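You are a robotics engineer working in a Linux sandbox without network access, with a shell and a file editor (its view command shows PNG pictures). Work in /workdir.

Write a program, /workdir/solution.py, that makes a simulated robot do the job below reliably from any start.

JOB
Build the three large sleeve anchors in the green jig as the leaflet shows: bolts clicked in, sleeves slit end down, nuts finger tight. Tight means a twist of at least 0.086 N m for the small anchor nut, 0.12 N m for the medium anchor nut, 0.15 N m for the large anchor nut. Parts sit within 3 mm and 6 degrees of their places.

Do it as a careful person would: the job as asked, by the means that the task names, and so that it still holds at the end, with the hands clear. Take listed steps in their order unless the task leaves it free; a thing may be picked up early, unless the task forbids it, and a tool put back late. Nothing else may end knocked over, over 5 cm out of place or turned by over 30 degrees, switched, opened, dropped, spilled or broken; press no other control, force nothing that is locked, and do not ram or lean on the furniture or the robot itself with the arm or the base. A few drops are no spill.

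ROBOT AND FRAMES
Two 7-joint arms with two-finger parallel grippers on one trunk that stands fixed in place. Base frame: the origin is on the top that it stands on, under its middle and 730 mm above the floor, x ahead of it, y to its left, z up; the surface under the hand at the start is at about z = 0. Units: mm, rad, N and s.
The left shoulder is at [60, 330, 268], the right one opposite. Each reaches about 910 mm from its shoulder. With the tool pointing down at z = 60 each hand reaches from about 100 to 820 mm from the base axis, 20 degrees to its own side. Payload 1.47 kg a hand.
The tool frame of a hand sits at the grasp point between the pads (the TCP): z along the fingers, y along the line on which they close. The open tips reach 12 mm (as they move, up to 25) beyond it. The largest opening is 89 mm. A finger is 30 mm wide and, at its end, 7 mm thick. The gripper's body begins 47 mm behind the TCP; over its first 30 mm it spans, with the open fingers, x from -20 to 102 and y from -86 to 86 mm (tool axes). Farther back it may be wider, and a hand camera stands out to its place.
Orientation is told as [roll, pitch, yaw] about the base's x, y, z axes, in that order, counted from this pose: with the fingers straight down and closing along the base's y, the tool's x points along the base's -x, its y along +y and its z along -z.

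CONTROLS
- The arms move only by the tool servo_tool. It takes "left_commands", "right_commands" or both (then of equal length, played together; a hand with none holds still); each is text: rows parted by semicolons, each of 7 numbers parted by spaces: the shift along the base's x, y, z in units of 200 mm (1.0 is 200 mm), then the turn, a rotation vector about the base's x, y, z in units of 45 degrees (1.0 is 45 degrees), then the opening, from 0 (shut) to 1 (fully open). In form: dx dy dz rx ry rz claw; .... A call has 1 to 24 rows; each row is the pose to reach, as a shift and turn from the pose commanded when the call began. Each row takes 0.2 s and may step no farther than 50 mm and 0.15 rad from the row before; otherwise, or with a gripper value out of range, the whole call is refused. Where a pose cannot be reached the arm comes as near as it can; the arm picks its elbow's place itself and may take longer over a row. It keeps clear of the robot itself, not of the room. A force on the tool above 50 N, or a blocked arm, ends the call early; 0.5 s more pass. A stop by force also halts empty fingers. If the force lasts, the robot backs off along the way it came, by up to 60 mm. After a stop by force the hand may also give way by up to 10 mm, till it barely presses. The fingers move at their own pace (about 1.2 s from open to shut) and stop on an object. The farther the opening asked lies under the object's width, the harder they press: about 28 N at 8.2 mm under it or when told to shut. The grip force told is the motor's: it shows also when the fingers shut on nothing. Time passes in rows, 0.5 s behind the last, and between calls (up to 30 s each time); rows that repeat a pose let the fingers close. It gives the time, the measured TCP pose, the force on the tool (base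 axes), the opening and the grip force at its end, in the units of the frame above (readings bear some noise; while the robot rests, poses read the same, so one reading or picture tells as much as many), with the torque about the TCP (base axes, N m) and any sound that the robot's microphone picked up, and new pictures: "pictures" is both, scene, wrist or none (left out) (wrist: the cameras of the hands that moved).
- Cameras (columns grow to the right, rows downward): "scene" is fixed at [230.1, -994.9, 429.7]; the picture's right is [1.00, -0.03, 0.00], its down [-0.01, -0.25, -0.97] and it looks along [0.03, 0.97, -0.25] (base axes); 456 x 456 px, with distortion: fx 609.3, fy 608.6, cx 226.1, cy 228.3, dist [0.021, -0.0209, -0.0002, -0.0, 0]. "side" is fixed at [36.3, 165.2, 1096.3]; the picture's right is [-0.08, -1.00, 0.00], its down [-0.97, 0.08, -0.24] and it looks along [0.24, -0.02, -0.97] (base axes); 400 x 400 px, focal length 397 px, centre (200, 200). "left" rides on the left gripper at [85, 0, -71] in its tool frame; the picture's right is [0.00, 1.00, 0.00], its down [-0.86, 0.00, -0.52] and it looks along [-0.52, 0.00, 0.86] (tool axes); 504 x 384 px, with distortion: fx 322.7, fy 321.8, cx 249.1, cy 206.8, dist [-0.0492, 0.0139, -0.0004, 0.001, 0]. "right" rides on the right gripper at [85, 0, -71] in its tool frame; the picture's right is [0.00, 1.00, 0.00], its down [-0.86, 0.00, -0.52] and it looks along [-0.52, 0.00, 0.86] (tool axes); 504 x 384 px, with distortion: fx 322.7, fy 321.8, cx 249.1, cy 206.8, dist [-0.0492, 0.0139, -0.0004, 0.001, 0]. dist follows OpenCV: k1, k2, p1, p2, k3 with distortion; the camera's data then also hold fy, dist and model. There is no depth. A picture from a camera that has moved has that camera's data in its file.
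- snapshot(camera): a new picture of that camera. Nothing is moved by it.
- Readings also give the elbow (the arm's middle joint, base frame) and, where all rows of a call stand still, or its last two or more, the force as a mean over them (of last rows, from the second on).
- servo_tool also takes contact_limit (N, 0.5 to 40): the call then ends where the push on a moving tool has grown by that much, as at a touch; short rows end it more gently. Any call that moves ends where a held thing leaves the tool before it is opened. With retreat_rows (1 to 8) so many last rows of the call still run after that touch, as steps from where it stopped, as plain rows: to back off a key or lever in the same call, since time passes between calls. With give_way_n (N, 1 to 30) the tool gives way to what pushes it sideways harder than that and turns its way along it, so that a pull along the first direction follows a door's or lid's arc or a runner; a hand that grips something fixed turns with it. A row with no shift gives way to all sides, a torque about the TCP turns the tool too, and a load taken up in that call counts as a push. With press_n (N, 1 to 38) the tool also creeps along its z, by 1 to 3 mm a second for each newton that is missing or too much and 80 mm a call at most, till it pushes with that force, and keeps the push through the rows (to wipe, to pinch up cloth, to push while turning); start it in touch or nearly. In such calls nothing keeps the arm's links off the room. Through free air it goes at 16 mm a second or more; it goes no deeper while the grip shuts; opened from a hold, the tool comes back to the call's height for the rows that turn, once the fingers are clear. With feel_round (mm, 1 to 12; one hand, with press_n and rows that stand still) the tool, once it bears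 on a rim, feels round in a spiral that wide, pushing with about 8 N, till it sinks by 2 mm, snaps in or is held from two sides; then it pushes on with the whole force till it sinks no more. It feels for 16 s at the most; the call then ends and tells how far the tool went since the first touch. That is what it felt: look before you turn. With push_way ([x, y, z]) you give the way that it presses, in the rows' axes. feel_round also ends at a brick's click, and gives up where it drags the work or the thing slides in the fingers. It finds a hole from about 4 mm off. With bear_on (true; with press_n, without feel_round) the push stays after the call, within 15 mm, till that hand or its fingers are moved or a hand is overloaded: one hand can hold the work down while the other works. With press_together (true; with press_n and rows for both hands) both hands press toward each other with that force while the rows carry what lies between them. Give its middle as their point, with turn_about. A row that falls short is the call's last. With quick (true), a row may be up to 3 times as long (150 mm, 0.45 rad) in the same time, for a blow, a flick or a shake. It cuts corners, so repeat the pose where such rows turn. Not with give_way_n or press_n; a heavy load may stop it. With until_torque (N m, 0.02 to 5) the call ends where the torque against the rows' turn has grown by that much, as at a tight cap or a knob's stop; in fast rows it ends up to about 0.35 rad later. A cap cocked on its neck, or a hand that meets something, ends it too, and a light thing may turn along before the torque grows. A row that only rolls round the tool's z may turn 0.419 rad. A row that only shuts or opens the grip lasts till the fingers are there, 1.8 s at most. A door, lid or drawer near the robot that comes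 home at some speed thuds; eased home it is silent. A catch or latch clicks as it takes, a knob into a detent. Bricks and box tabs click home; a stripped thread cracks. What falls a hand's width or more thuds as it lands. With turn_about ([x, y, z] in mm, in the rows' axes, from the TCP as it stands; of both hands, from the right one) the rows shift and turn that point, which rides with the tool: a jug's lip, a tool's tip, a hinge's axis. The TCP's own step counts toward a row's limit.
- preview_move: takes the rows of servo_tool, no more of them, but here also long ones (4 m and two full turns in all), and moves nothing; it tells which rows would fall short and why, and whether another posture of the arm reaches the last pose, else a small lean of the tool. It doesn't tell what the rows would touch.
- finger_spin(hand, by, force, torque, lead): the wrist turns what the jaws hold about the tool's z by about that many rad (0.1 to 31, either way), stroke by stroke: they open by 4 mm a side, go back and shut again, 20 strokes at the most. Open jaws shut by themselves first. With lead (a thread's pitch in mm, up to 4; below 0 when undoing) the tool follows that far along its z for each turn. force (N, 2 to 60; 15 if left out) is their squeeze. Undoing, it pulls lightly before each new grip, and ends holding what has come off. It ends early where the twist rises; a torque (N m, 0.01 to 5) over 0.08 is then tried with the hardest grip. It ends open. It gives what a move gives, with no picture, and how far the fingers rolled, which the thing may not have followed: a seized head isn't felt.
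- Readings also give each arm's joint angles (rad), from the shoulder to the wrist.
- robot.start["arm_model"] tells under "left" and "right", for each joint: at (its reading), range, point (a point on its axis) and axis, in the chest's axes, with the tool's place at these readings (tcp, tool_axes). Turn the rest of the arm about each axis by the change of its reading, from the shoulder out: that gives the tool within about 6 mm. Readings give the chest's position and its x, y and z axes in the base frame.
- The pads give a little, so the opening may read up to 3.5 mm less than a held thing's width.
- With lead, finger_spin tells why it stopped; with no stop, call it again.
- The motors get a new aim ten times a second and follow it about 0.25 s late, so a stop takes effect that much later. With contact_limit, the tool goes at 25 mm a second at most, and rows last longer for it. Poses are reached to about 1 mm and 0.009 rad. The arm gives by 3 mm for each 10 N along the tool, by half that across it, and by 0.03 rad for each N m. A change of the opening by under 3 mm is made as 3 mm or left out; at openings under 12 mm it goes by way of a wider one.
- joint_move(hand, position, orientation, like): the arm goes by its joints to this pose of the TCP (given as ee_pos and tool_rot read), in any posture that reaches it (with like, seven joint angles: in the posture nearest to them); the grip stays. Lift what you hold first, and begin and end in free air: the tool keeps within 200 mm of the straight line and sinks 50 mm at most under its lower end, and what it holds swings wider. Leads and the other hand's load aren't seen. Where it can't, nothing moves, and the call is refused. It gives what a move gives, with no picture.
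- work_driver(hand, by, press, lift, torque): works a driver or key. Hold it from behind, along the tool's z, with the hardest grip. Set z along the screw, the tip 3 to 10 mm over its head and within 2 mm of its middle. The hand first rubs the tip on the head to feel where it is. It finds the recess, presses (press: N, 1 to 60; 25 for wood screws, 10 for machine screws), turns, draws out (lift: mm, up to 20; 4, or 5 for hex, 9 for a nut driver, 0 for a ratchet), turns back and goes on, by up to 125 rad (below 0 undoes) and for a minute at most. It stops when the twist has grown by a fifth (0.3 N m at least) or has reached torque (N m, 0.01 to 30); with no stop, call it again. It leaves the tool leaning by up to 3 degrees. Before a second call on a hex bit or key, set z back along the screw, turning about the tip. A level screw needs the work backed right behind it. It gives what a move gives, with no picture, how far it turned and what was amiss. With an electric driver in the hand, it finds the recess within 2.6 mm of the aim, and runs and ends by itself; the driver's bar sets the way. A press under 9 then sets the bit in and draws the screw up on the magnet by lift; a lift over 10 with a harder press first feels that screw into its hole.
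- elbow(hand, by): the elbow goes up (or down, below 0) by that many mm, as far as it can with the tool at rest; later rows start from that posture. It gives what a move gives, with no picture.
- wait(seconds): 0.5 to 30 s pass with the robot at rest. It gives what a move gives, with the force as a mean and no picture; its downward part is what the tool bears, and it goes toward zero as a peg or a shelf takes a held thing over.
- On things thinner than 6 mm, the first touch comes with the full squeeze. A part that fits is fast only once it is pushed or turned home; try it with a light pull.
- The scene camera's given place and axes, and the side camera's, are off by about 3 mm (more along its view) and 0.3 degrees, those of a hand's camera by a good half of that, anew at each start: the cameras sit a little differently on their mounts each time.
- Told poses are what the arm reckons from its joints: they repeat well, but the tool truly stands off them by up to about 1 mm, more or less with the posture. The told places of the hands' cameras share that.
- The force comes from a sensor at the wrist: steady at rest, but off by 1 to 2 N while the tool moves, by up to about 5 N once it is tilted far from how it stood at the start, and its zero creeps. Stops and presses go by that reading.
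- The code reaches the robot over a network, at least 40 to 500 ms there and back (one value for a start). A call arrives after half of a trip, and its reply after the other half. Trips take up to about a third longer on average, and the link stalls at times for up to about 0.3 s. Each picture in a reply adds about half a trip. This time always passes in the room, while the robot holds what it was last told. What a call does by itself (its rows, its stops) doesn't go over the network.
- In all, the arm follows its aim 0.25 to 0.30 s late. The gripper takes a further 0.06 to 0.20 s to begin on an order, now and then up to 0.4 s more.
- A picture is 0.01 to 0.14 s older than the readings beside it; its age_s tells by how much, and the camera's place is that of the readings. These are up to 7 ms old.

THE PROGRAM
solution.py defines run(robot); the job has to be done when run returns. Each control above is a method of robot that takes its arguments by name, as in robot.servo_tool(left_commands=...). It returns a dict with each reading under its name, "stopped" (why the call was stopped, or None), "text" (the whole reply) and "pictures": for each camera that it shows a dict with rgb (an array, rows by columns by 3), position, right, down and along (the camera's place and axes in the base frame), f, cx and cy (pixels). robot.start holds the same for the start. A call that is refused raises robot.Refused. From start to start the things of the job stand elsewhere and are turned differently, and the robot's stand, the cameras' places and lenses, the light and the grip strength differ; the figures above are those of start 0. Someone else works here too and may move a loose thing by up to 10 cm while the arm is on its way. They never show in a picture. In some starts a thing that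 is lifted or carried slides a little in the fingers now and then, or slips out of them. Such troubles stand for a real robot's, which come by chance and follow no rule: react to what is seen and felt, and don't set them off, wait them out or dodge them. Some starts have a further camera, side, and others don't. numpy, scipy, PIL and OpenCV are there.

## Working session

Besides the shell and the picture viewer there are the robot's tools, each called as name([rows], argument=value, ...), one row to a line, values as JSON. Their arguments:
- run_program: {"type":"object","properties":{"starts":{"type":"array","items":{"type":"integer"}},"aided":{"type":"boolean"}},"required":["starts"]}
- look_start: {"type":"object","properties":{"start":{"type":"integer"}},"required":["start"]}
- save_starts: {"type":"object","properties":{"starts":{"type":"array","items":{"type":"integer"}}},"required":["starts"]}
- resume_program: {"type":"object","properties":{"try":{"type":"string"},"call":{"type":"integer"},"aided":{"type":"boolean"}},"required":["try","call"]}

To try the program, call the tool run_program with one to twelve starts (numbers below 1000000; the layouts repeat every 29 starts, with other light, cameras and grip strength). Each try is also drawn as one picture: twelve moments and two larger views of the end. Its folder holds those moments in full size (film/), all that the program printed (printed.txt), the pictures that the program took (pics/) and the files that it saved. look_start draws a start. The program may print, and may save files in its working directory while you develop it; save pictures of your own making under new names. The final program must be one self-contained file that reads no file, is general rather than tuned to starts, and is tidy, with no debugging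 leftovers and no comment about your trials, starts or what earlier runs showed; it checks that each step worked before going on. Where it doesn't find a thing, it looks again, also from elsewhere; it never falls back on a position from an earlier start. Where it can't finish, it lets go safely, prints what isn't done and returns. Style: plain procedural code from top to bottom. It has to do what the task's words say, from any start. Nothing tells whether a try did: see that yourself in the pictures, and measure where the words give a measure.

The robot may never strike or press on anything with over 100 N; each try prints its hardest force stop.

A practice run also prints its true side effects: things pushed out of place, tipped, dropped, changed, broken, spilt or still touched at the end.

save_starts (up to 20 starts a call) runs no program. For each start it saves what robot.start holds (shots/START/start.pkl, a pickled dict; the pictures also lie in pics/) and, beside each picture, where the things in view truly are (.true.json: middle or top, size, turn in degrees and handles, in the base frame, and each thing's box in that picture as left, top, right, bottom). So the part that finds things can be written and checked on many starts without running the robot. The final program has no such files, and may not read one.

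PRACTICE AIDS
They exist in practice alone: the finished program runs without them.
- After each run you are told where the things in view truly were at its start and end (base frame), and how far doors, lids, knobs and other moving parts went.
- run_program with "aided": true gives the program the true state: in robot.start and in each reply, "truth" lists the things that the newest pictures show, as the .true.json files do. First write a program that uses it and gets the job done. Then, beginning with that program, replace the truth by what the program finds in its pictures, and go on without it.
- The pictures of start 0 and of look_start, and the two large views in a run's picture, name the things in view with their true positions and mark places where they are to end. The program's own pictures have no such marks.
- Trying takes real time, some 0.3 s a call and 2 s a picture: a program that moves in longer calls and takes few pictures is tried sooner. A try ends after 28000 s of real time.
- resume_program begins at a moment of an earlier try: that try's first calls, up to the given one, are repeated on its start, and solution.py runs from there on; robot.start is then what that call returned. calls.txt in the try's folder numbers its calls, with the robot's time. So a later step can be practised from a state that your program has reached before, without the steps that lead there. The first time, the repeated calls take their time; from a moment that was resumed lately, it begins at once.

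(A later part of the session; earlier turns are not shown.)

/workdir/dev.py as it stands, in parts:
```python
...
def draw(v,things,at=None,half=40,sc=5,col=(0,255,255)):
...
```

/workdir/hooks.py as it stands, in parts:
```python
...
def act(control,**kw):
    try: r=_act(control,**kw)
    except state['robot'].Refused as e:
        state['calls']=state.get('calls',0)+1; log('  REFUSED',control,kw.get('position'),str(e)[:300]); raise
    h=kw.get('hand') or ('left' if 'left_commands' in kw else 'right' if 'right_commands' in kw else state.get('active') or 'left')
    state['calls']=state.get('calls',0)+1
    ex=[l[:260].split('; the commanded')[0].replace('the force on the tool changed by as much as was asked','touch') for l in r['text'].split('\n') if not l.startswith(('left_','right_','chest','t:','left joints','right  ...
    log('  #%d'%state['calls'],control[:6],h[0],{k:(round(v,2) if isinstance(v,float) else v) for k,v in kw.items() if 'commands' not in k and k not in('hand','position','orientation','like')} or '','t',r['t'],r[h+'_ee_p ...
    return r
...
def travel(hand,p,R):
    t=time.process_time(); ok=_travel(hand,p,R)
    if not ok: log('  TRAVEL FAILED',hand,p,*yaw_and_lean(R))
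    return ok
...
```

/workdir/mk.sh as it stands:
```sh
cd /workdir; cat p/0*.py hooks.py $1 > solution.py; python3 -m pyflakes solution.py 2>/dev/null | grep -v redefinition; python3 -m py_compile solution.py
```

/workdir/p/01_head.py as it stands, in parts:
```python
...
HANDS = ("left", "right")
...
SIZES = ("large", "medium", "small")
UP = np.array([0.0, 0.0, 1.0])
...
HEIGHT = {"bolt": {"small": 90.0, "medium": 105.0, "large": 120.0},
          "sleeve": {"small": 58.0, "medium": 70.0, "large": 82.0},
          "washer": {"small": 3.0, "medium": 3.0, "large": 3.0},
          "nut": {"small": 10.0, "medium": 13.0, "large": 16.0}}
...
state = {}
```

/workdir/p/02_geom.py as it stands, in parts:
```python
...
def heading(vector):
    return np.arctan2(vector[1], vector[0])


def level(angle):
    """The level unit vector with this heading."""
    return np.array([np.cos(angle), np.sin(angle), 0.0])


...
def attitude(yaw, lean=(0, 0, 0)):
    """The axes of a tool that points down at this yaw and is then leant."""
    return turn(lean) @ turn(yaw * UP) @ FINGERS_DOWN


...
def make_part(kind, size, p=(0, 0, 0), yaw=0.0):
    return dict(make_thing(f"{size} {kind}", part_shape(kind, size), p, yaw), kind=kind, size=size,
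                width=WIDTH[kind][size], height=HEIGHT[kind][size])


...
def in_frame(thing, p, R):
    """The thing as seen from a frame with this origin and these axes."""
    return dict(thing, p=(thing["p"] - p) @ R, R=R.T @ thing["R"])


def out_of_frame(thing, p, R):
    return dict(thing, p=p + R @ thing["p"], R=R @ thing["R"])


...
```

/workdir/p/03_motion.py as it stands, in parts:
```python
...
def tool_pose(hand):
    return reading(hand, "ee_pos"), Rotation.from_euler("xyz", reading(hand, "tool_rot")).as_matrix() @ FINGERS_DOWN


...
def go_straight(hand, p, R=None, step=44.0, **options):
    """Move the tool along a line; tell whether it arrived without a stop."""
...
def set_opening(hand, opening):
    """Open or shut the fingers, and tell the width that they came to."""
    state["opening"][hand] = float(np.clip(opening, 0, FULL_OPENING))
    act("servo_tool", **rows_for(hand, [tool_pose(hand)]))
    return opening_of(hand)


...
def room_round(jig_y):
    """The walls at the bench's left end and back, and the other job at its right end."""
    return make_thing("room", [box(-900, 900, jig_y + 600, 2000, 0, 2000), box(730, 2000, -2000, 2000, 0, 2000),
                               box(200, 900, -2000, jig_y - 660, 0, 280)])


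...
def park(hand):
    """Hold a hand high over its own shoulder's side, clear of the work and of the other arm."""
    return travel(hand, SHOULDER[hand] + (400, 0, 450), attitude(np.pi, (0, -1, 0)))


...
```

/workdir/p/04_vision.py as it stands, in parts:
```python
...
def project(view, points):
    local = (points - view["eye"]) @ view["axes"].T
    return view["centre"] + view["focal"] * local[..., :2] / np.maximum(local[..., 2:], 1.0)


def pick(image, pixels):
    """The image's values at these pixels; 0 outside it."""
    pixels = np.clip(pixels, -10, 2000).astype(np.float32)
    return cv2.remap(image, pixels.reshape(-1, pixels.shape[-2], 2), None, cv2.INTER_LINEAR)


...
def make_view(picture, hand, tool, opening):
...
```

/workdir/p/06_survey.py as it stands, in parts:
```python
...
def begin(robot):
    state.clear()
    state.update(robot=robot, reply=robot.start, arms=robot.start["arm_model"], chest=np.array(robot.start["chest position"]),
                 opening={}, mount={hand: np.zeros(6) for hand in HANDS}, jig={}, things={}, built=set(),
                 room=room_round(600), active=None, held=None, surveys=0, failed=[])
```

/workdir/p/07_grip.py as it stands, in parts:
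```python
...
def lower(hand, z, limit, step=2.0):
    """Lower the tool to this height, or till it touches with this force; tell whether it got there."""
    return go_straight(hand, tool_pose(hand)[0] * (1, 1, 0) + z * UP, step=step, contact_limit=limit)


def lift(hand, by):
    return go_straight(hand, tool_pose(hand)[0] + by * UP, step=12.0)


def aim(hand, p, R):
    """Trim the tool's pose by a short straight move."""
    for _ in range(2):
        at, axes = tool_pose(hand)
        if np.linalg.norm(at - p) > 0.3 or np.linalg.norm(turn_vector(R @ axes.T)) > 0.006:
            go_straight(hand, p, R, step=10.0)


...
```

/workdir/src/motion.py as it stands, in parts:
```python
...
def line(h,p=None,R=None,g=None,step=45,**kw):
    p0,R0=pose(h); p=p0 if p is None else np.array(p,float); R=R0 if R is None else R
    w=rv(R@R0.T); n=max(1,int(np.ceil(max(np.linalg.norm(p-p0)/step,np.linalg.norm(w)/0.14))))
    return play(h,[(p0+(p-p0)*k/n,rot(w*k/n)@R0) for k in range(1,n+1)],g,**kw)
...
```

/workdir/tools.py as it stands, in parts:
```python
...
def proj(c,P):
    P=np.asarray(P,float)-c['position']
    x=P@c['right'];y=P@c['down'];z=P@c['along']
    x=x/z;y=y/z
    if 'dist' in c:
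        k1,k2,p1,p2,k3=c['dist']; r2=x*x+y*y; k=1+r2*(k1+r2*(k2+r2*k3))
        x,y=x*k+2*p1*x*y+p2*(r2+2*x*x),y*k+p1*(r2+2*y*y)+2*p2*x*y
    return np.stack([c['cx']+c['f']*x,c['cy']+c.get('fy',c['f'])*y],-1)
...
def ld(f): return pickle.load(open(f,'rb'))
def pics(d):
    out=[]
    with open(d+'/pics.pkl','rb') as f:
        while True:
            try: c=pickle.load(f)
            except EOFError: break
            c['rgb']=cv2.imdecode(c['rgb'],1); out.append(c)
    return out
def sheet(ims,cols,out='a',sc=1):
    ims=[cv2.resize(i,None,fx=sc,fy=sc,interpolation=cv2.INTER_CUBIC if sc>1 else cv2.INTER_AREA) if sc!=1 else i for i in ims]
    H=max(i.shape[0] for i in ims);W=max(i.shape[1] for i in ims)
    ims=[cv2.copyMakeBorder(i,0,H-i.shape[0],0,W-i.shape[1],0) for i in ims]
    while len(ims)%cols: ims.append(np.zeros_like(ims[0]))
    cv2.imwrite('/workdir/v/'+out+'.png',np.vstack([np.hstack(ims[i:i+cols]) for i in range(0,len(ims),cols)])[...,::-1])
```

run_program(starts=[0,13,3,8])

```text
start 0: the program ran to its end; ended at 536 s after 274 calls; force stops 0; side effects: none; picture: runs/014_start0/film.png
truly, at the start (base frame, mm): small slit sleeve middle [268.0, 355.0, 29.0], turned -162.0 degrees; small anchor washer middle [316.0, -128.0, 19.0], turned -91.0 degrees; medium slit sleeve middle [407.0, 328.0, 35.0], turned 20.0 degrees; medium anchor washer middle [319.0, 4.0, 19.0], turned -91.0 degrees; large slit sleeve middle [442.0, 209.0, 41.0], turned 33.0 degrees; large anchor washer middle [318.0, -62.0, 19.0], turned -91.0 degrees; small cone bolt middle [232.0, 468.0, 54.0], turned -69.0 degrees; small anchor nut middle [375.0, 284.0, 5.0], turned -15.0 degrees; medium cone bolt middle [193.0, 570.0, 62.0], turned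 -69.0 degrees; medium anchor nut middle [271.0, -156.0, 15.0], turned 85.0 degrees; large cone bolt middle [213.0, 519.0, 69.0], turned -69.0 degrees; large anchor nut middle [206.0, -83.0, 15.0], turned 90.0 degrees; nut and washer board middle [283.0, -62.0, 11.0], turned -91.0 degrees; sleeve anchor leaflet middle [586.0, 272.0, 133.0], turned -88.0 degrees; bolt and sleeve board middle [180.0, 507.0, 15.0], turned -69.0 degrees
truly, at the end (base frame, mm): small slit sleeve middle [268.0, 355.0, 29.0], turned -162.0 degrees; small anchor washer middle [316.0, -128.0, 19.0], turned -91.0 degrees; medium slit sleeve middle [407.0, 328.0, 35.0], turned 20.0 degrees; medium anchor washer middle [319.0, 4.0, 19.0], turned -91.0 degrees; large slit sleeve middle [442.0, 209.0, 41.0], turned 33.0 degrees; large anchor washer middle [318.0, -62.0, 19.0], turned -91.0 degrees; small cone bolt middle [232.0, 468.0, 54.0], turned -69.0 degrees; small anchor nut middle [375.0, 284.0, 5.0], turned -15.0 degrees; medium cone bolt middle [193.0, 570.0, 62.0], turned -69.0 degrees; medium anchor nut middle [271.0, -156.0, 15.0], turned 85.0 degrees; large cone bolt middle [404.0, 117.0, 60.0], turned -158.0 degrees; large anchor nut middle [206.0, -83.0, 15.0], turned 90.0 degrees; sleeve anchor leaflet middle [586.0, 272.0, 133.0], turned -88.0 degrees; nut and washer board middle [283.0, -62.0, 11.0], turned -91.0 degrees
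Stopped: the large bolt could not be put in its place. Not done: large bolt, medium bolt, small bolt, large sleeve, medium sleeve, small sleeve, large washer, medium washer, small washer, large nut, medium nut, small nut

start 13: the program ran to its end; ended at 483 s after 278 calls; force stops 0; side effects: none; picture: runs/014_start13/film.png
truly, at the start (base frame, mm): small slit sleeve middle [427.0, 174.0, 29.0], turned 65.0 degrees; small anchor washer middle [407.0, -459.0, 19.0], turned -78.0 degrees; medium slit sleeve middle [287.0, 338.0, 35.0], turned -12.0 degrees; medium anchor washer middle [380.0, -329.0, 19.0], turned -78.0 degrees; large slit sleeve middle [329.0, 195.0, 12.0], turned 77.0 degrees; large anchor washer middle [394.0, -394.0, 19.0], turned -78.0 degrees; small cone bolt middle [211.0, 80.0, 54.0], turned -105.0 degrees; small anchor nut middle [412.0, -119.0, 5.0], turned 74.0 degrees; medium cone bolt middle [240.0, 186.0, 62.0], turned -105.0 degrees; medium anchor nut middle [428.0, -328.0, 11.0], turned -118.0 degrees; large cone bolt middle [225.0, 133.0, 69.0], turned -105.0 degrees; large anchor nut middle [169.0, -382.0, 8.0], turned -169.0 degrees; sleeve anchor leaflet middle [574.0, -78.0, 133.0], turned -89.0 degrees; nut and washer board middle [359.0, -401.0, 11.0], turned -78.0 degrees; bolt and sleeve board middle [192.0, 142.0, 15.0], turned -105.0 degrees
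truly, at the end (base frame, mm): small slit sleeve middle [427.0, 174.0, 29.0], turned 65.0 degrees; small anchor washer middle [407.0, -459.0, 19.0], turned -78.0 degrees; medium slit sleeve middle [287.0, 338.0, 35.0], turned -12.0 degrees; medium anchor washer middle [380.0, -329.0, 19.0], turned -78.0 degrees; large slit sleeve middle [329.0, 195.0, 12.0], turned 77.0 degrees; large anchor washer middle [394.0, -394.0, 19.0], turned -78.0 degrees; small cone bolt middle [211.0, 80.0, 54.0], turned -105.0 degrees; small anchor nut middle [412.0, -119.0, 5.0], turned 74.0 degrees; medium cone bolt middle [240.0, 186.0, 62.0], turned -105.0 degrees; medium anchor nut middle [428.0, -328.0, 11.0], turned -118.0 degrees; large cone bolt middle [167.0, -112.0, 60.0], turned -125.0 degrees; large anchor nut middle [169.0, -382.0, 8.0], turned -169.0 degrees; bolt and sleeve board middle [192.0, 142.0, 15.0], turned -105.0 degrees; nut and washer board middle [359.0, -401.0, 11.0], turned -78.0 degrees; sleeve anchor leaflet middle [574.0, -78.0, 133.0], turned -89.0 degrees
Stopped: the large bolt could not be put in its place. Not done: large bolt, medium bolt, small bolt, large sleeve, medium sleeve, small sleeve, large washer, medium washer, small washer, large nut, medium nut, small nut

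start 3: the program ran to its end; ended at 960 s after 476 calls; force stops 1, the hardest at 50 N; side effects: none; picture: runs/014_start3/film.png
truly, at the start (base frame, mm): small slit sleeve middle [341.0, 368.0, 29.0], turned 144.0 degrees; small anchor washer middle [355.0, -398.0, 19.0], turned -60.0 degrees; medium slit sleeve middle [190.0, 234.0, 35.0], turned -21.0 degrees; medium anchor washer middle [288.0, -284.0, 19.0], turned -60.0 degrees; large slit sleeve middle [390.0, 433.0, 41.0], turned -74.0 degrees; large anchor washer middle [321.0, -341.0, 19.0], turned -60.0 degrees; small cone bolt middle [350.0, 185.0, 54.0], turned -93.0 degrees; small anchor nut middle [215.0, -31.0, 5.0], turned 14.0 degrees; medium cone bolt middle [356.0, 294.0, 62.0], turned -93.0 degrees; medium anchor nut middle [208.0, -82.0, 6.0], turned 22.0 degrees; large cone bolt middle [353.0, 240.0, 69.0], turned -93.0 degrees; large anchor nut middle [393.0, -127.0, 8.0], turned -167.0 degrees; sleeve anchor leaflet middle [578.0, -81.0, 133.0], turned -87.0 degrees; bolt and sleeve board middle [318.0, 242.0, 15.0], turned -93.0 degrees; nut and washer board middle [291.0, -359.0, 11.0], turned -60.0 degrees
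truly, at the end (base frame, mm): small slit sleeve middle [341.0, 368.0, 29.0], turned 144.0 degrees; small anchor washer middle [355.0, -398.0, 19.0], turned -60.0 degrees; medium slit sleeve middle [190.0, 234.0, 35.0], turned -21.0 degrees; medium anchor washer middle [288.0, -284.0, 19.0], turned -60.0 degrees; large slit sleeve middle [390.0, 433.0, 41.0], turned -74.0 degrees; large anchor washer middle [321.0, -341.0, 19.0], turned -60.0 degrees; small cone bolt middle [350.0, 185.0, 54.0], turned -93.0 degrees; small anchor nut middle [215.0, -31.0, 5.0], turned 14.0 degrees; medium cone bolt middle [168.0, 56.0, 53.0], turned -172.0 degrees; medium anchor nut middle [208.0, -82.0, 6.0], turned 22.0 degrees; large cone bolt middle [290.0, -115.0, 74.0], turned 118.0 degrees; large anchor nut middle [393.0, -127.0, 8.0], turned -167.0 degrees; bolt and sleeve board middle [318.0, 242.0, 15.0], turned -93.0 degrees; sleeve anchor leaflet middle [578.0, -81.0, 133.0], turned -87.0 degrees; nut and washer board middle [291.0, -359.0, 11.0], turned -60.0 degrees
Stopped: the medium bolt could not be put in its place. Not done: medium bolt, small bolt, large sleeve, medium sleeve, small sleeve, large washer, medium washer, small washer, large nut, medium nut, small nut

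start 8: the program ran to its end; ended at 563 s after 278 calls; force stops 0; side effects: none; picture: runs/014_start8/film.png
truly, at the start (base frame, mm): small slit sleeve middle [473.0, 428.0, 29.0], turned -78.0 degrees; small anchor washer middle [289.0, -121.0, 19.0], turned -54.0 degrees; medium slit sleeve middle [240.0, 370.0, 10.0], turned -112.0 degrees; medium anchor washer middle [211.0, -14.0, 19.0], turned -54.0 degrees; large slit sleeve middle [213.0, 332.0, 41.0], turned 27.0 degrees; large anchor washer middle [250.0, -67.0, 19.0], turned -54.0 degrees; small cone bolt middle [262.0, 488.0, 54.0], turned -69.0 degrees; small anchor nut middle [369.0, 112.0, 5.0], turned 5.0 degrees; medium cone bolt middle [222.0, 590.0, 62.0], turned -69.0 degrees; medium anchor nut middle [175.0, 15.0, 12.0], turned 121.0 degrees; large cone bolt middle [242.0, 539.0, 69.0], turned -69.0 degrees; large anchor nut middle [394.0, -199.0, 8.0], turned 27.0 degrees; sleeve anchor leaflet middle [555.0, 114.0, 133.0], turned -88.0 degrees; nut and washer board middle [222.0, -88.0, 11.0], turned -54.0 degrees; bolt and sleeve board middle [210.0, 526.0, 15.0], turned -69.0 degrees
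truly, at the end (base frame, mm): small slit sleeve middle [473.0, 428.0, 29.0], turned -78.0 degrees; small anchor washer middle [289.0, -121.0, 19.0], turned -54.0 degrees; medium slit sleeve middle [240.0, 370.0, 10.0], turned -112.0 degrees; medium anchor washer middle [211.0, -14.0, 19.0], turned -54.0 degrees; large slit sleeve middle [213.0, 332.0, 41.0], turned 27.0 degrees; large anchor washer middle [250.0, -67.0, 19.0], turned -54.0 degrees; small cone bolt middle [262.0, 488.0, 54.0], turned -69.0 degrees; small anchor nut middle [369.0, 112.0, 5.0], turned 5.0 degrees; medium cone bolt middle [222.0, 590.0, 62.0], turned -69.0 degrees; medium anchor nut middle [175.0, 15.0, 12.0], turned 121.0 degrees; large cone bolt middle [168.0, 120.0, 60.0], turned -174.0 degrees; large anchor nut middle [394.0, -199.0, 8.0], turned 27.0 degrees; nut and washer board middle [222.0, -88.0, 11.0], turned -54.0 degrees; sleeve anchor leaflet middle [555.0, 114.0, 133.0], turned -88.0 degrees
Stopped: the large bolt could not be put in its place. Not done: large bolt, medium bolt, small bolt, large sleeve, medium sleeve, small sleeve, large washer, medium washer, small washer, large nut, medium nut, small nut
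```

```bash
cd /workdir && awk '/^stock/{f=1} f' runs/014_start0/log.txt | head -42 | cut -c1-250; grep -E "^(hold|refit|sits|==)" runs/014_start3/log.txt | head -20 | cut -c1-200
```

```text
stock jig:0.79 leaflet:0.95 bolt board:0.69 washer board:1.10 medium washer:1.15 large washer:1.09 small washer:1.05 medium bolt:0.72 large bolt:0.71 small bolt:0.67 medium sleeve:1.03 large sleeve:1.02 small nut:0.95 small sleeve:0.80 medium nut:0.7
== large bolt
  #53 servo_ l  t 133.1 [299.6, 81.4, 269.9] [0.0, 0.003, 1.571] F [0.0, 0.3, 0.3] T [-0.06, 0.01, 0.0] w 33.9 0.1
  #54 joint_ l  t 138.2 [213.3, 520.0, 188.9] [-0.002, -0.002, 0.52] F [-0.3, 0.4, 0.4] T [-0.05, -0.03, -0.01] w 33.9 0.0
  pic 24 large bolt
  #56 joint_ l  t 143.2 [213.7, 519.9, 178.6] [-0.002, 0.0, -2.358] F [0.0, 0.3, 0.5] T [-0.05, 0.02, 0.0] w 33.9 0.0
  pic 25 large bolt
refit large bolt [213.63, 519.17, 8.81] (array([213.6, 519.4,   8.7]), np.float64(0.8), False)
grip left [213.65, 519.42, 122.07] -2.09 [0.0, -0.0, 0.0]
  #58 servo_ l  t 145.4 [214.3, 519.3, 178.0] [-0.002, 0.002, -2.094] F [-0.3, 0.5, 0.7] T [-0.08, -0.03, 0.01] w 33.9 0.0
  #59 servo_ l  t 146.5 [212.9, 519.3, 178.9] [0.002, -0.003, -2.096] F [-0.5, 0.2, 0.7] T [-0.03, -0.07, 0.01] w 33.9 0.0
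  #60 servo_ l {'contact_limit': 5.0} t 150.0 [213.1, 519.5, 128.2] [0.002, -0.007, -2.096] F [0.0, 0.4, 0.4] T [-0.06, 0.02, 0.01] w 33.9 0.2
  #61 servo_ l {'contact_limit': 4.0} t 152.3 [212.9, 519.2, 122.1] [0.002, -0.007, -2.096] F [0.1, -0.1, 0.0] T [0.01, 0.03, 0.01] w 33.9 0.1
  #62 servo_ l  t 154.1 [212.8, 519.1, 122.1] [0.003, -0.007, -2.096] F [0.2, 0.2, 0.4] T [-0.02, 0.05, 0.0] w 19.6 28.0
  #63 servo_ l  t 156.0 [212.5, 519.0, 182.1] [0.002, -0.007, -2.096] F [0.4, -0.2, -2.3] T [0.03, 0.08, 0.0] w 19.6 27.9
  #64 joint_ l  t 158.0 [212.3, 519.4, 281.8] [0.003, -0.007, -2.096] F [0.0, -0.3, -2.4] T [0.03, 0.03, 0.01] w 19.6 28.2
  #65 joint_ l  t 160.8 [290.3, 135.3, 158.2] [-0.002, -0.005, 2.358] F [0.3, 0.2, -2.1] T [-0.05, 0.05, 0.0] w 19.6 27.8
  pic 26 large bolt
hold large bolt [-0.84, -0.33, 1.65] 0.1 0.74 0.77 0.45
  #67 joint_ l  t 162.8 [294.4, 131.1, 160.0] [0.0, -0.103, 2.351] F [0.2, 0.3, -2.2] T [-0.08, 0.03, 0.01] w 19.6 28.3
  pic 27 large bolt
hold large bolt [0.3, 0.19, 1.14] 0.02 0.66 0.66 0.51
  #69 servo_ l  t 165.4 [293.5, 129.6, 151.0] [0.002, -0.101, 2.36] F [0.4, 0.4, -3.2] T [-0.09, 0.07, 0.02] w 19.6 28.1
  #70 servo_ l  t 166.6 [294.6, 130.2, 150.4] [-0.005, -0.108, 2.361] F [0.0, 0.4, -2.3] T [-0.09, -0.01, 0.01] w 19.6 28.3
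  #71 servo_ l {'contact_limit': 4.0} t 168.8 [294.2, 130.3, 141.5] [-0.005, -0.108, 2.361] F [0.2, 0.6, -1.4] T [-0.1, 0.03, 0.01] w 19.6 27.5 stopped in row 7 (left hand): touch
  #72 servo_ l  t 170.4 [294.1, 130.5, 171.8] [-0.005, -0.108, 2.361] F [0.5, -0.4, -2.1] T [0.03, 0.07, 0.0] w 19.6 27.6
  #73 joint_ l  t 172.1 [415.0, 111.0, 139.7] [-0.004, -0.103, 2.622] F [0.8, 0.1, -2.4] T [-0.04, 0.12, 0.01] w 19.6 27.3
set down [414.57, 111.46, 114.77] 2.62 [0.05, 0.09, -0.0]
  pic 28 large bolt
hold large bolt [-0.57, 0.24, 1.07] 0.01 0.79 0.79 0.75
  #75 servo_ l {'contact_limit': 3.0} t 174.7 [414.8, 111.2, 121.2] [-0.002, -0.105, 2.622] F [0.0, 0.1, -2.5] T [-0.03, -0.01, 0.0] w 19.6 28.2
  #76 servo_ l {'contact_limit': 2.5} t 178.5 [414.7, 111.3, 113.7] [-0.002, -0.105, 2.622] F [-0.5, 0.7, -1.7] T [-0.11, -0.04, 0.0] w 19.6 27.4 stopped in row 14 (left hand): touch
  #77 servo_ l  t 180.1 [414.8, 111.3, 113.7] [-0.002, -0.105, 2.622] F [-0.1, 0.7, 0.6] T [-0.11, -0.01, 0.0] w 33.9 0.1
  #78 servo_ l  t 182.1 [414.7, 111.2, 184.4] [-0.002, -0.103, 2.622] F [0.2, 0.3, 0.5] T [-0.07, 0.05, 0.0] w 33.9 0.0
== large bolt
  #79 servo_ l  t 183.3 [414.7, 111.1, 183.9] [-0.002, -0.105, 2.62] F [0.2, 0.4, 0.4] T [-0.08, 0.04, 0.01] w 33.9 0.1
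  #80 joint_ l  t 187.7 [410.6, 113.9, 179.6] [0.0, 0.0, -0.257] F [0.6, 0.0, 0.8] T [0.0, 0.1, 0.0] w 33.9 0.0
  pic 29 large bolt
  #82 joint_ l  t 192.8 [410.7, 114.0, 169.1] [-0.002, -0.003, 2.623] F [0.5, 0.2, 0.3] T [-0.03, 0.11, -0.01] w 33.9 0.0
  pic 30 large bolt
refit large bolt [410.12, 114.56, -1.07] (array([405.2, 117.3,  -0.9]), np.float64(0.73), False)
grip left [405.18, 117.32, 112.49] 2.62 [0.0, -0.0, 0.0]
== large bolt
== large bolt
refit large bolt [352.95, 239.13, 8.98] (array([352.7, 239.8,   9.2]), np.float64(0.85), False)
hold large bolt [0.83, -0.17, 2.55] 0.09 0.75 0.78 0.52
hold large bolt [-0.39, -0.12, 1.39] 0.02 0.63 0.6 0.55
hold large bolt [0.1, 0.34, 1.24] 0.02 0.8 0.77 0.61
== large bolt
refit large bolt [390.13, -235.03, -1.43] (array([ 395.3, -235.1,   -1.3]), np.float64(0.71), False)
hold large bolt [-0.01, -0.2, 1.58] 0.1 0.7 0.71 0.45
hold large bolt [-0.7, -0.41, 0.3] 0.01 0.62 0.65 0.5
hold large bolt [-0.71, -0.71, 0.05] 0.0 0.8 0.79 0.57
== large bolt
refit large bolt [390.01, -235.1, -2.13] (array([ 383.8, -237. ,   -2.1]), np.float64(0.7), False)
hold large bolt [0.55, -0.47, 0.06] 0.1 0.67 0.63 0.44
hold large bolt [-0.3, -0.14, 0.87] 0.0 0.62 0.63 0.57
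hold large bolt [-0.36, 0.73, 0.6] 0.0 0.76 0.76 0.6
== large bolt
refit large bolt [390.21, -235.21, -1.45] (array([ 385.1, -237.3,   -1.5]), np.float64(0.74), False)
hold large bolt [0.08, 0.14, 1.14] 0.09 0.7 0.71 0.38
hold large bolt [-0.39, -0.4, 0.8] 0.01 0.61 0.63 0.54
```

```bash
cd /workdir && cat > t11.py <<'E'
from dev import *
def vs(run):
    out=[]
    for c in pics(run):
        state['mount'][c['hand']]=c['mount']; v=make_view(c,c['hand'],c['pose'],c['width']); v['tag']=c['tag']; v['width']=c['width']; out.append(v)
    return out
E
python3 - <<'E'
import sys; sys.path.insert(0,'/workdir')
from t11 import *
V=vs('runs/014_start0')
b=make_part('bolt','large',[212.8,519.1,8.7]); 
held=in_frame(b,np.array([212.8,519.1,122.1]),attitude(-2.096)); 
ims=[draw(V[26],[out_of_frame(held,*V[26]['tool'])],sc=2)[:,200:800],draw(V[30],[make_part('bolt','large',[405.2,117.3,-0.9])],[405,117,60],half=96,sc=4)]
sheet(ims,2)
E
```

```text
(no output)
```

View /workdir/v/a.png

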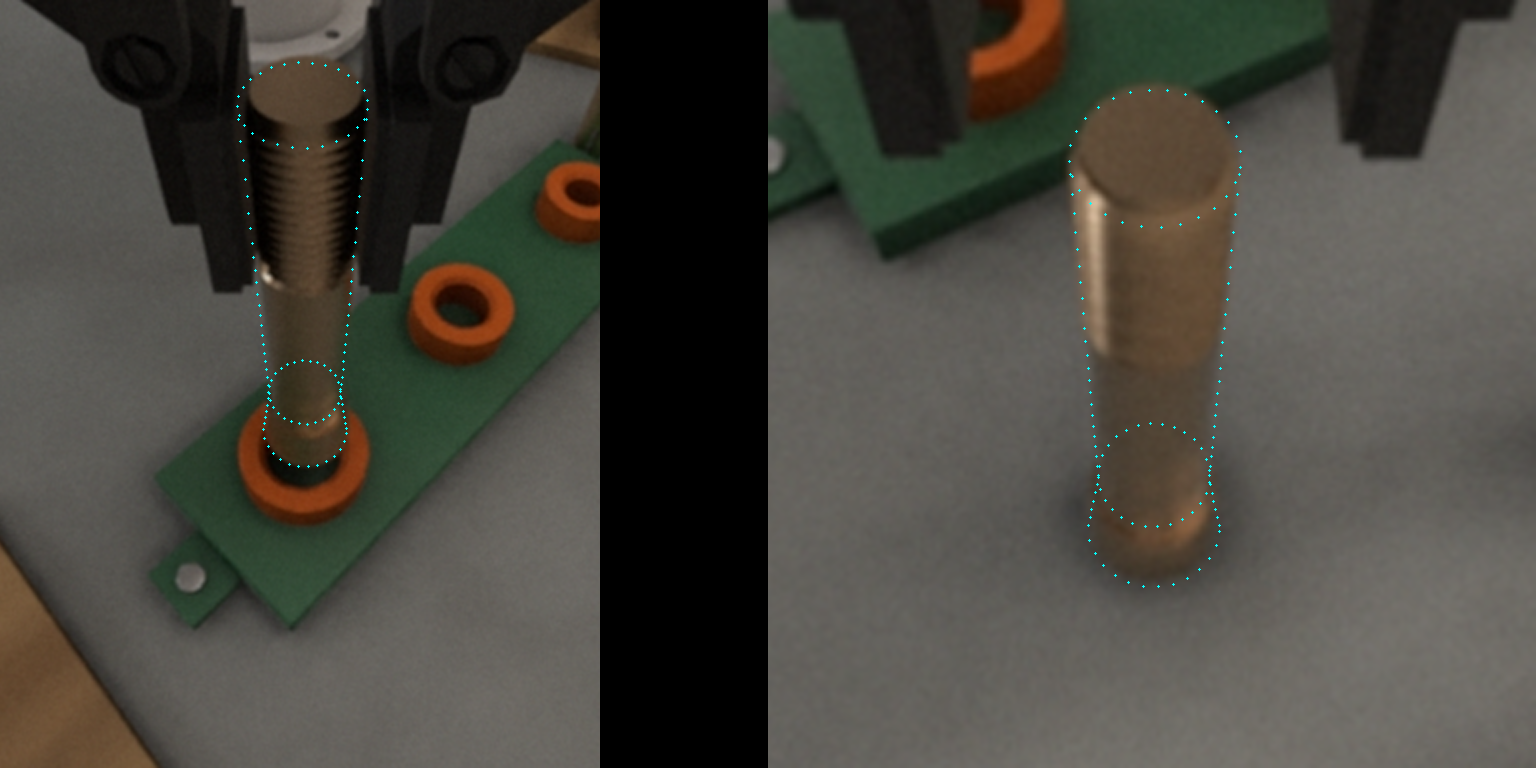

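```bash
cd /workdir && grep -n -E "^(refit)|pic " runs/014_start3/log.txt | sed -n '24,200p' | grep -B2 "^[0-9]*:refit" | tail -24 | cut -c1-150; python3 - <<'E'
import sys; sys.path.insert(0,'/workdir')
from t11 import *
V=vs('runs/014_start0')
def unproj(v,p,H,sc=6):
    # view on the vertical plane through the axis, facing the camera
    d=level(heading(v['eye']-p)+np.pi/2)
    U,Z=np.meshgrid(np.arange(-22,22,1/sc),np.arange(H+25,-30,-1/sc))
    P=p+U[...,None]*d+Z[...,None]*UP
    im=pick(v['rgb'],project(v,P)).astype(np.float32); im=np.clip((im-30)*2,0,255).astype(np.uint8)
    for z in range(0,H+1,10): cv2.line(im,(0,int((H+25-z)*sc)),(15,int((H+25-z)*sc)),(255,255,0)); 
    for u in (-13,-10,10,13): cv2.line(im,(int((u+22)*sc),0),(int((u+22)*sc),30),(255,255,0))
    return im
p=np.array([405.2,117.3,0.]); ims=[unproj(V[i],p,120) for i in (29,30)]
S=[v for v in V[:24] if pick(v['free'],project(v,np.array([[213.6,519.4,60.]])))[0,0]>0]
V3=vs('runs/014_start3'); p=np.array([168,56,0.])
ims+=[unproj(v,p,120) for v in V3[-6:-3]]
sheet(ims,5)
E
```

```text
--
401:  pic 76 medium bolt
403:  pic 77 medium bolt
404:refit medium bolt [170.26, 51.14, -3.24] (array([169.2,  55.2,  -3.6]), np.float64(0.71), False)
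--
432:  pic 81 medium bolt
434:  pic 82 medium bolt
435:refit medium bolt [169.31, 50.53, -2.54] (array([167.9,  55.5,  -3. ]), np.float64(0.72), False)
--
464:  pic 86 medium bolt
466:  pic 87 medium bolt
467:refit medium bolt [169.88, 49.8, -3.24] (array([167.9,  54.7,  -3.5]), np.float64(0.71), False)
--
496:  pic 91 medium bolt
498:  pic 92 medium bolt
499:refit medium bolt [169.8, 50.76, -3.97] (array([169.1,  54.5,  -4.2]), np.float64(0.7), False)
--
528:  pic 96 medium bolt
530:  pic 97 medium bolt
531:refit medium bolt [169.52, 50.72, -3.07] (array([167.4,  59.2,  -3.3]), np.float64(0.71), False)
--
560:  pic 101 medium bolt
562:  pic 102 medium bolt
563:refit medium bolt [170.15, 50.7, -2.13] (array([167.8,  57. ,  -2. ]), np.float64(0.74), False)
```

View /workdir/v/a.png

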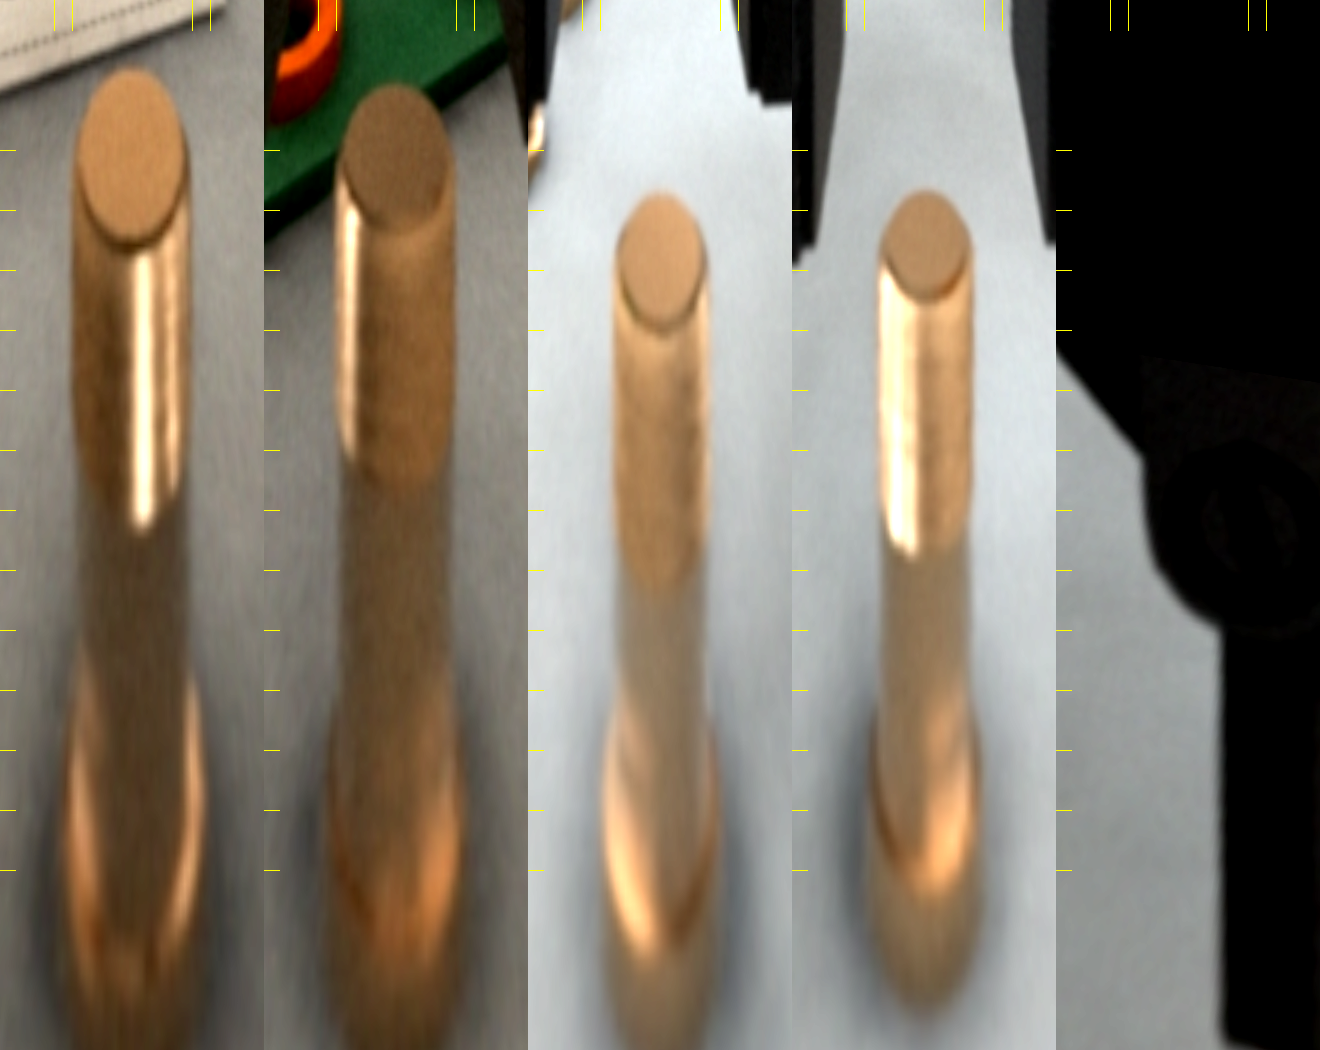

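```bash
cd /workdir && cat > ex.py <<'E'
def run(robot):
    begin(robot); state['tag']='x'; state['room']=room_round(-80); state['opening']={h:89.0 for h in HANDS}
    for h in HANDS:
        p=tool_pose(h)[0]; go_straight(h,p+max(400-p[2],0)*UP)
    park('left'); h='right'
    for size,xy in (('small',(211,80)),('medium',(240,186)),('large',(225,133))):
        set_opening(h,34); top=9+HEIGHT['bolt'][size]; R=attitude(np.radians(-105+180)); p=np.array([*xy,top+5.])
        travel(h,p+120*UP,R); go_straight(h,p); set_opening(h,0); lift(h,160)
        travel(h,np.array([236,-790,425.]),attitude(np.pi/2+0.0))
        r=robot.snapshot(camera='scene')['pictures']['scene']; pickle.dump((r,tool_pose(h)),open(size+'.pkl','wb'))
        travel(h,p+160*UP,R); aim(h,p+40*UP,R); lower(h,p[2],5.0); set_opening(h,34); lift(h,100)
E
sh mk.sh ex.py
```

```text
(no output)
```

run_program(starts=[13])

```text
start 13: the program ran to its end; ended at 140 s after 46 calls; force stops 1, the hardest at 68 N; side effects: none; picture: runs/015_start13/film.png
truly, at the start (base frame, mm): small slit sleeve middle [427.0, 174.0, 29.0], turned 65.0 degrees; small anchor washer middle [407.0, -459.0, 19.0], turned -78.0 degrees; medium slit sleeve middle [287.0, 338.0, 35.0], turned -12.0 degrees; medium anchor washer middle [380.0, -329.0, 19.0], turned -78.0 degrees; large slit sleeve middle [329.0, 195.0, 12.0], turned 77.0 degrees; large anchor washer middle [394.0, -394.0, 19.0], turned -78.0 degrees; small cone bolt middle [211.0, 80.0, 54.0], turned -105.0 degrees; small anchor nut middle [412.0, -119.0, 5.0], turned 74.0 degrees; medium cone bolt middle [240.0, 186.0, 62.0], turned -105.0 degrees; medium anchor nut middle [428.0, -328.0, 11.0], turned -118.0 degrees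; large cone bolt middle [225.0, 133.0, 69.0], turned -105.0 degrees; large anchor nut middle [169.0, -382.0, 8.0], turned -169.0 degrees; sleeve anchor leaflet middle [574.0, -78.0, 133.0], turned -89.0 degrees; nut and washer board middle [359.0, -401.0, 11.0], turned -78.0 degrees; bolt and sleeve board middle [192.0, 142.0, 15.0], turned -105.0 degrees
truly, at the end (base frame, mm): small slit sleeve middle [427.0, 174.0, 29.0], turned 65.0 degrees; small anchor washer middle [407.0, -459.0, 19.0], turned -78.0 degrees; medium slit sleeve middle [287.0, 338.0, 35.0], turned -12.0 degrees; medium anchor washer middle [380.0, -329.0, 19.0], turned -78.0 degrees; large slit sleeve middle [329.0, 195.0, 12.0], turned 77.0 degrees; large anchor washer middle [394.0, -394.0, 19.0], turned -78.0 degrees; small cone bolt middle [211.0, 80.0, 54.0], turned -116.0 degrees; small anchor nut middle [412.0, -119.0, 5.0], turned 74.0 degrees; medium cone bolt middle [240.0, 186.0, 62.0], turned -109.0 degrees; medium anchor nut middle [428.0, -328.0, 11.0], turned -118.0 degrees; large cone bolt middle [226.0, 133.0, 69.0], turned -100.0 degrees; large anchor nut middle [169.0, -382.0, 8.0], turned -169.0 degrees; bolt and sleeve board middle [192.0, 143.0, 15.0], turned -105.0 degrees; sleeve anchor leaflet middle [574.0, -78.0, 133.0], turned -89.0 degrees
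```

```bash
cd /workdir && grep -B2 -A1 "limit at\|FAILED\|REFUSED" runs/015_start13/log.txt | cut -c1-330; grep -B3 -A1 "limit at" runs/014_start3/log.txt | cut -c1-330;  python3 - <<'E'
import sys; sys.path.insert(0,'/workdir')
from dev import *
ims=[]
for size in SIZES:
    c,(p,R)=ld(f'runs/015_start13/{size}.pkl'); H=HEIGHT['bolt'][size]; sc=7
    foot=p-(H+5)*UP
    U,Z=np.meshgrid(np.arange(-30,30,1/sc),np.arange(130,-10,-1/sc))
    P=foot+U[...,None]*np.array([1,0,0.])+Z[...,None]*UP
    uv=proj(c,P).astype(np.float32); im=cv2.remap(c['rgb'],uv[...,0],uv[...,1],cv2.INTER_CUBIC)
    for z in range(0,H+1,5): cv2.line(im,(0,int((130-z)*sc)),(25 if z%10==0 else 12,int((130-z)*sc)),(255,255,0))
    ims.append(im); print(p)
sheet(ims,3)
E
```

```text
  #3 joint_ l  t 5.9 [459.8, 329.7, 718.4] [0.003, 1.0, -3.135] F [0.2, 0.1, -0.3] T [-0.02, -0.01, -0.03] w 88.8 0.0
  #4 servo_ r  t 7.6 [337.4, -316.8, 399.8] [0.0, 0.0, 0.0] F [0.2, -0.2, -0.2] T [0.02, 0.02, 0.0] w 34.1 0.0
  TRAVEL FAILED right [211.0, 80.0, 224.0] 1.31 [0.0, -0.0, 0.0]
  #5 servo_ r  t 10.9 [215.9, 65.5, 115.9] [-0.009, 0.002, -0.001] F [0.5, -2.0, 2.9] T [0.01, -0.01, 0.01] w 33.6 0.1 stopped in row 12 (right hand): the force on the tool passed its limit at 68 N (the readings are from after the stop)
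  #6 servo_ r  t 12.5 [215.7, 65.7, 115.8] [-0.009, 0.002, 0.0] F [-0.3, 0.1, -0.2] T [-0.02, -0.05, 0.01] w 0.0 22.6
  #7 servo_ r  t 16.0 [215.8, 65.8, 276.5] [-0.007, 0.002, 0.0] F [-0.6, 0.1, -0.3] T [-0.02, -0.09, 0.0] w 0.0 22.6
  #8 joint_ r  t 20.1 [234.9, -790.6, 424.8] [-0.003, -0.002, 1.569] F [0.0, 0.2, -0.2] T [-0.04, 0.0, 0.01] w 0.0 22.5
  TRAVEL FAILED right [211.0, 80.0, 264.0] 1.31 [0.0, -0.0, 0.0]
  #9 servo_ r  t 26.0 [229.3, -563.0, 351.7] [0.005, -0.002, 1.501] F [-0.1, 0.1, -0.2] T [-0.01, -0.01, 0.0] w 0.0 22.8
--
  #16 servo_ r  t 50.9 [210.3, 78.9, 223.6] [0.002, -0.003, 1.316] F [-0.2, 0.1, -0.3] T [-0.02, -0.03, 0.0] w 34.1 0.1
  #17 servo_ r  t 51.8 [210.4, 78.8, 223.3] [0.002, -0.003, 1.316] F [-0.2, 0.2, -0.4] T [-0.03, -0.03, 0.0] w 34.1 0.0
  TRAVEL FAILED right [240.0, 186.0, 239.0] 1.31 [0.0, -0.0, 0.0]
  #18 servo_ r  t 53.4 [240.6, 186.4, 118.7] [-0.005, 0.005, 1.314] F [-0.1, -0.3, -0.2] T [0.06, -0.03, 0.01] w 34.1 0.1
--
  #20 servo_ r  t 58.4 [240.8, 186.9, 279.7] [-0.005, 0.002, 1.312] F [0.0, 0.0, -1.7] T [0.01, 0.0, 0.0] w 15.6 28.6
  #21 joint_ r  t 62.1 [235.5, -790.8, 424.8] [0.002, -0.002, 1.569] F [-0.1, 0.1, -1.7] T [-0.02, -0.01, 0.0] w 15.6 27.9
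  TRAVEL FAILED right [240.0, 186.0, 279.0] 1.31 [0.0, -0.0, 0.0]
  #22 servo_ r  t 68.0 [237.2, -560.0, 362.3] [0.002, -0.004, 1.508] F [-0.1, 0.0, -1.8] T [0.01, -0.02, 0.0] w 15.6 27.5
--
  #30 servo_ r  t 96.2 [240.9, 185.6, 219.4] [-0.002, 0.0, 1.307] F [-0.1, 0.1, 0.0] T [-0.02, -0.02, 0.0] w 34.1 0.1
  #31 servo_ r  t 97.1 [240.8, 185.6, 219.0] [-0.002, 0.0, 1.307] F [-0.2, 0.1, -0.1] T [-0.02, -0.02, 0.0] w 34.1 0.1
  TRAVEL FAILED right [225.0, 133.0, 254.0] 1.31 [0.0, -0.0, 0.0]
  #32 servo_ r  t 98.6 [224.4, 132.5, 134.1] [-0.002, 0.0, 1.307] F [0.0, 0.3, -0.1] T [-0.04, -0.01, 0.01] w 34.1 0.1
--
  #34 servo_ r  t 103.6 [224.9, 133.3, 294.2] [-0.002, 0.0, 1.307] F [-0.1, 0.1, -3.6] T [-0.02, -0.02, 0.01] w 19.7 28.3
  #35 joint_ r  t 107.4 [234.3, -791.2, 424.1] [0.002, -0.005, 1.569] F [-0.2, 0.3, -3.3] T [-0.04, -0.02, 0.0] w 19.7 27.6
  TRAVEL FAILED right [225.0, 133.0, 294.0] 1.31 [0.0, -0.0, 0.0]
  #36 servo_ r  t 113.2 [233.5, -558.5, 362.1] [0.002, 0.0, 1.508] F [-0.3, 0.0, -3.2] T [0.01, -0.04, 0.0] w 19.7 28.0
  #216 servo_ r {'contact_limit': 30.0} t 447.7 [293.9, -109.9, 160.0] [0.002, 0.002, -2.358] F [-1.4, -0.9, 12.0] T [-0.05, 0.04, 0.01] w 0.0 22.1 head pan, tilt: [0.01, 1.025]
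  #217 servo_ r {'contact_limit': 30.0} t 449.4 [294.3, -109.6, 160.0] [0.002, 0.003, -2.358] F [-1.4, -0.9, 15.4] T [-0.1, 0.07, 0.0] w 0.0 21.9 head pan, tilt: [0.01, 1.025]
  #218 servo_ r {'contact_limit': 30.0} t 451.1 [294.7, -108.2, 159.7] [0.002, 0.005, -2.358] F [-1.0, -0.5, 18.7] T [-0.17, 0.13, 0.0] w 0.0 22.4 head pan, tilt: [0.01, 1.025]
  #219 servo_ r {'contact_limit': 30.0} t 452.9 [293.8, -109.0, 158.7] [0.002, -0.003, -2.358] F [0.0, 0.2, 1.0] T [-0.01, -0.01, 0.0] w 0.0 21.6 head pan, tilt: [0.01, 1.025] heard: snap stopped in row 3 (right hand): the force on the tool passed its limit at 50 N (the readings are from after the stop)
  #220 servo_ r  t 454.5 [294.2, -108.4, 189.2] [0.002, -0.002, -2.358] F [0.0, -0.1, 0.6] T [0.01, 0.0, 0.0] w 0.0 21.1 head pan, tilt: [0.01, 1.025]Traceback (most recent call last):
  File "<stdin>", line 10, in <module>
TypeError: 'float' object cannot be interpreted as an integer
```

View /workdir/v/a.png

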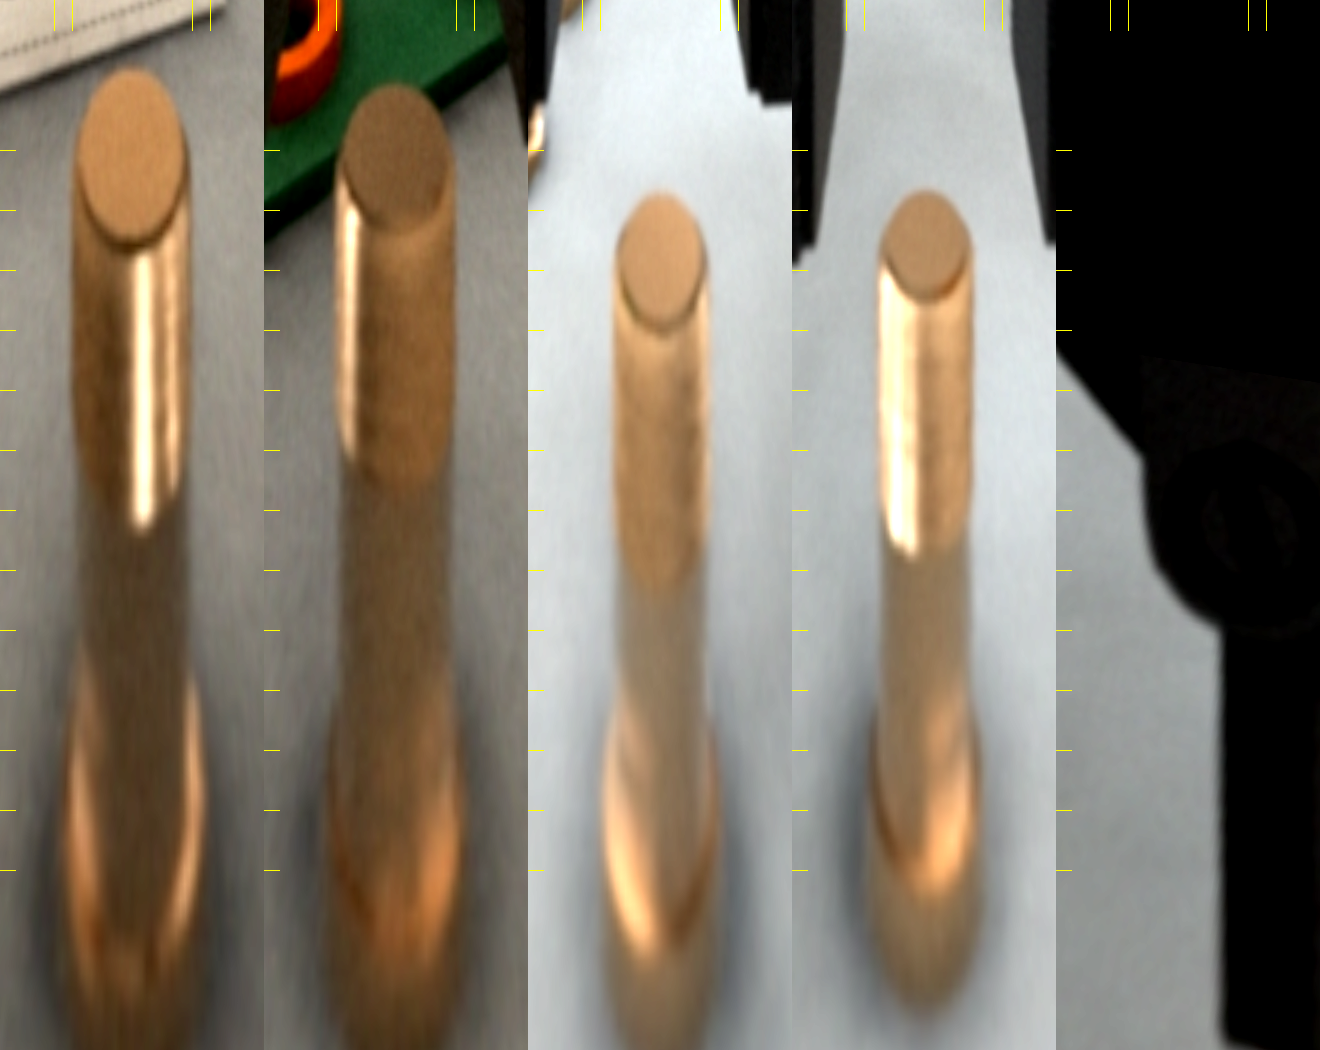

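```bash
cd /workdir && sed -i 's/if not l.startswith((/if not l.startswith(("head pan",/' hooks.py; python3 - <<'E'
import sys; sys.path.insert(0,'/workdir')
from dev import *
ims=[]
for size in SIZES[:2]:
    c,(p,R)=ld(f'runs/015_start13/{size}.pkl'); H=int(HEIGHT['bolt'][size]); sc=7
    foot=p-(H+5)*UP
    U,Z=np.meshgrid(np.arange(-30,30,1/sc),np.arange(130,-10,-1/sc))
    P=foot+U[...,None]*np.array([1,0,0.])+Z[...,None]*UP
    uv=proj(c,P).astype(np.float32); im=cv2.remap(c['rgb'],uv[...,0],uv[...,1],cv2.INTER_CUBIC)
    for z in range(0,H+1,5): cv2.line(im,(0,int((130-z)*sc)),(25 if z%10==0 else 12,int((130-z)*sc)),(255,255,0))
    ims.append(im); print(p)
sheet(ims,2)
E
```

```text
[ 234.3 -791.2  424.1]
[ 235.5 -790.8  424.8]
```

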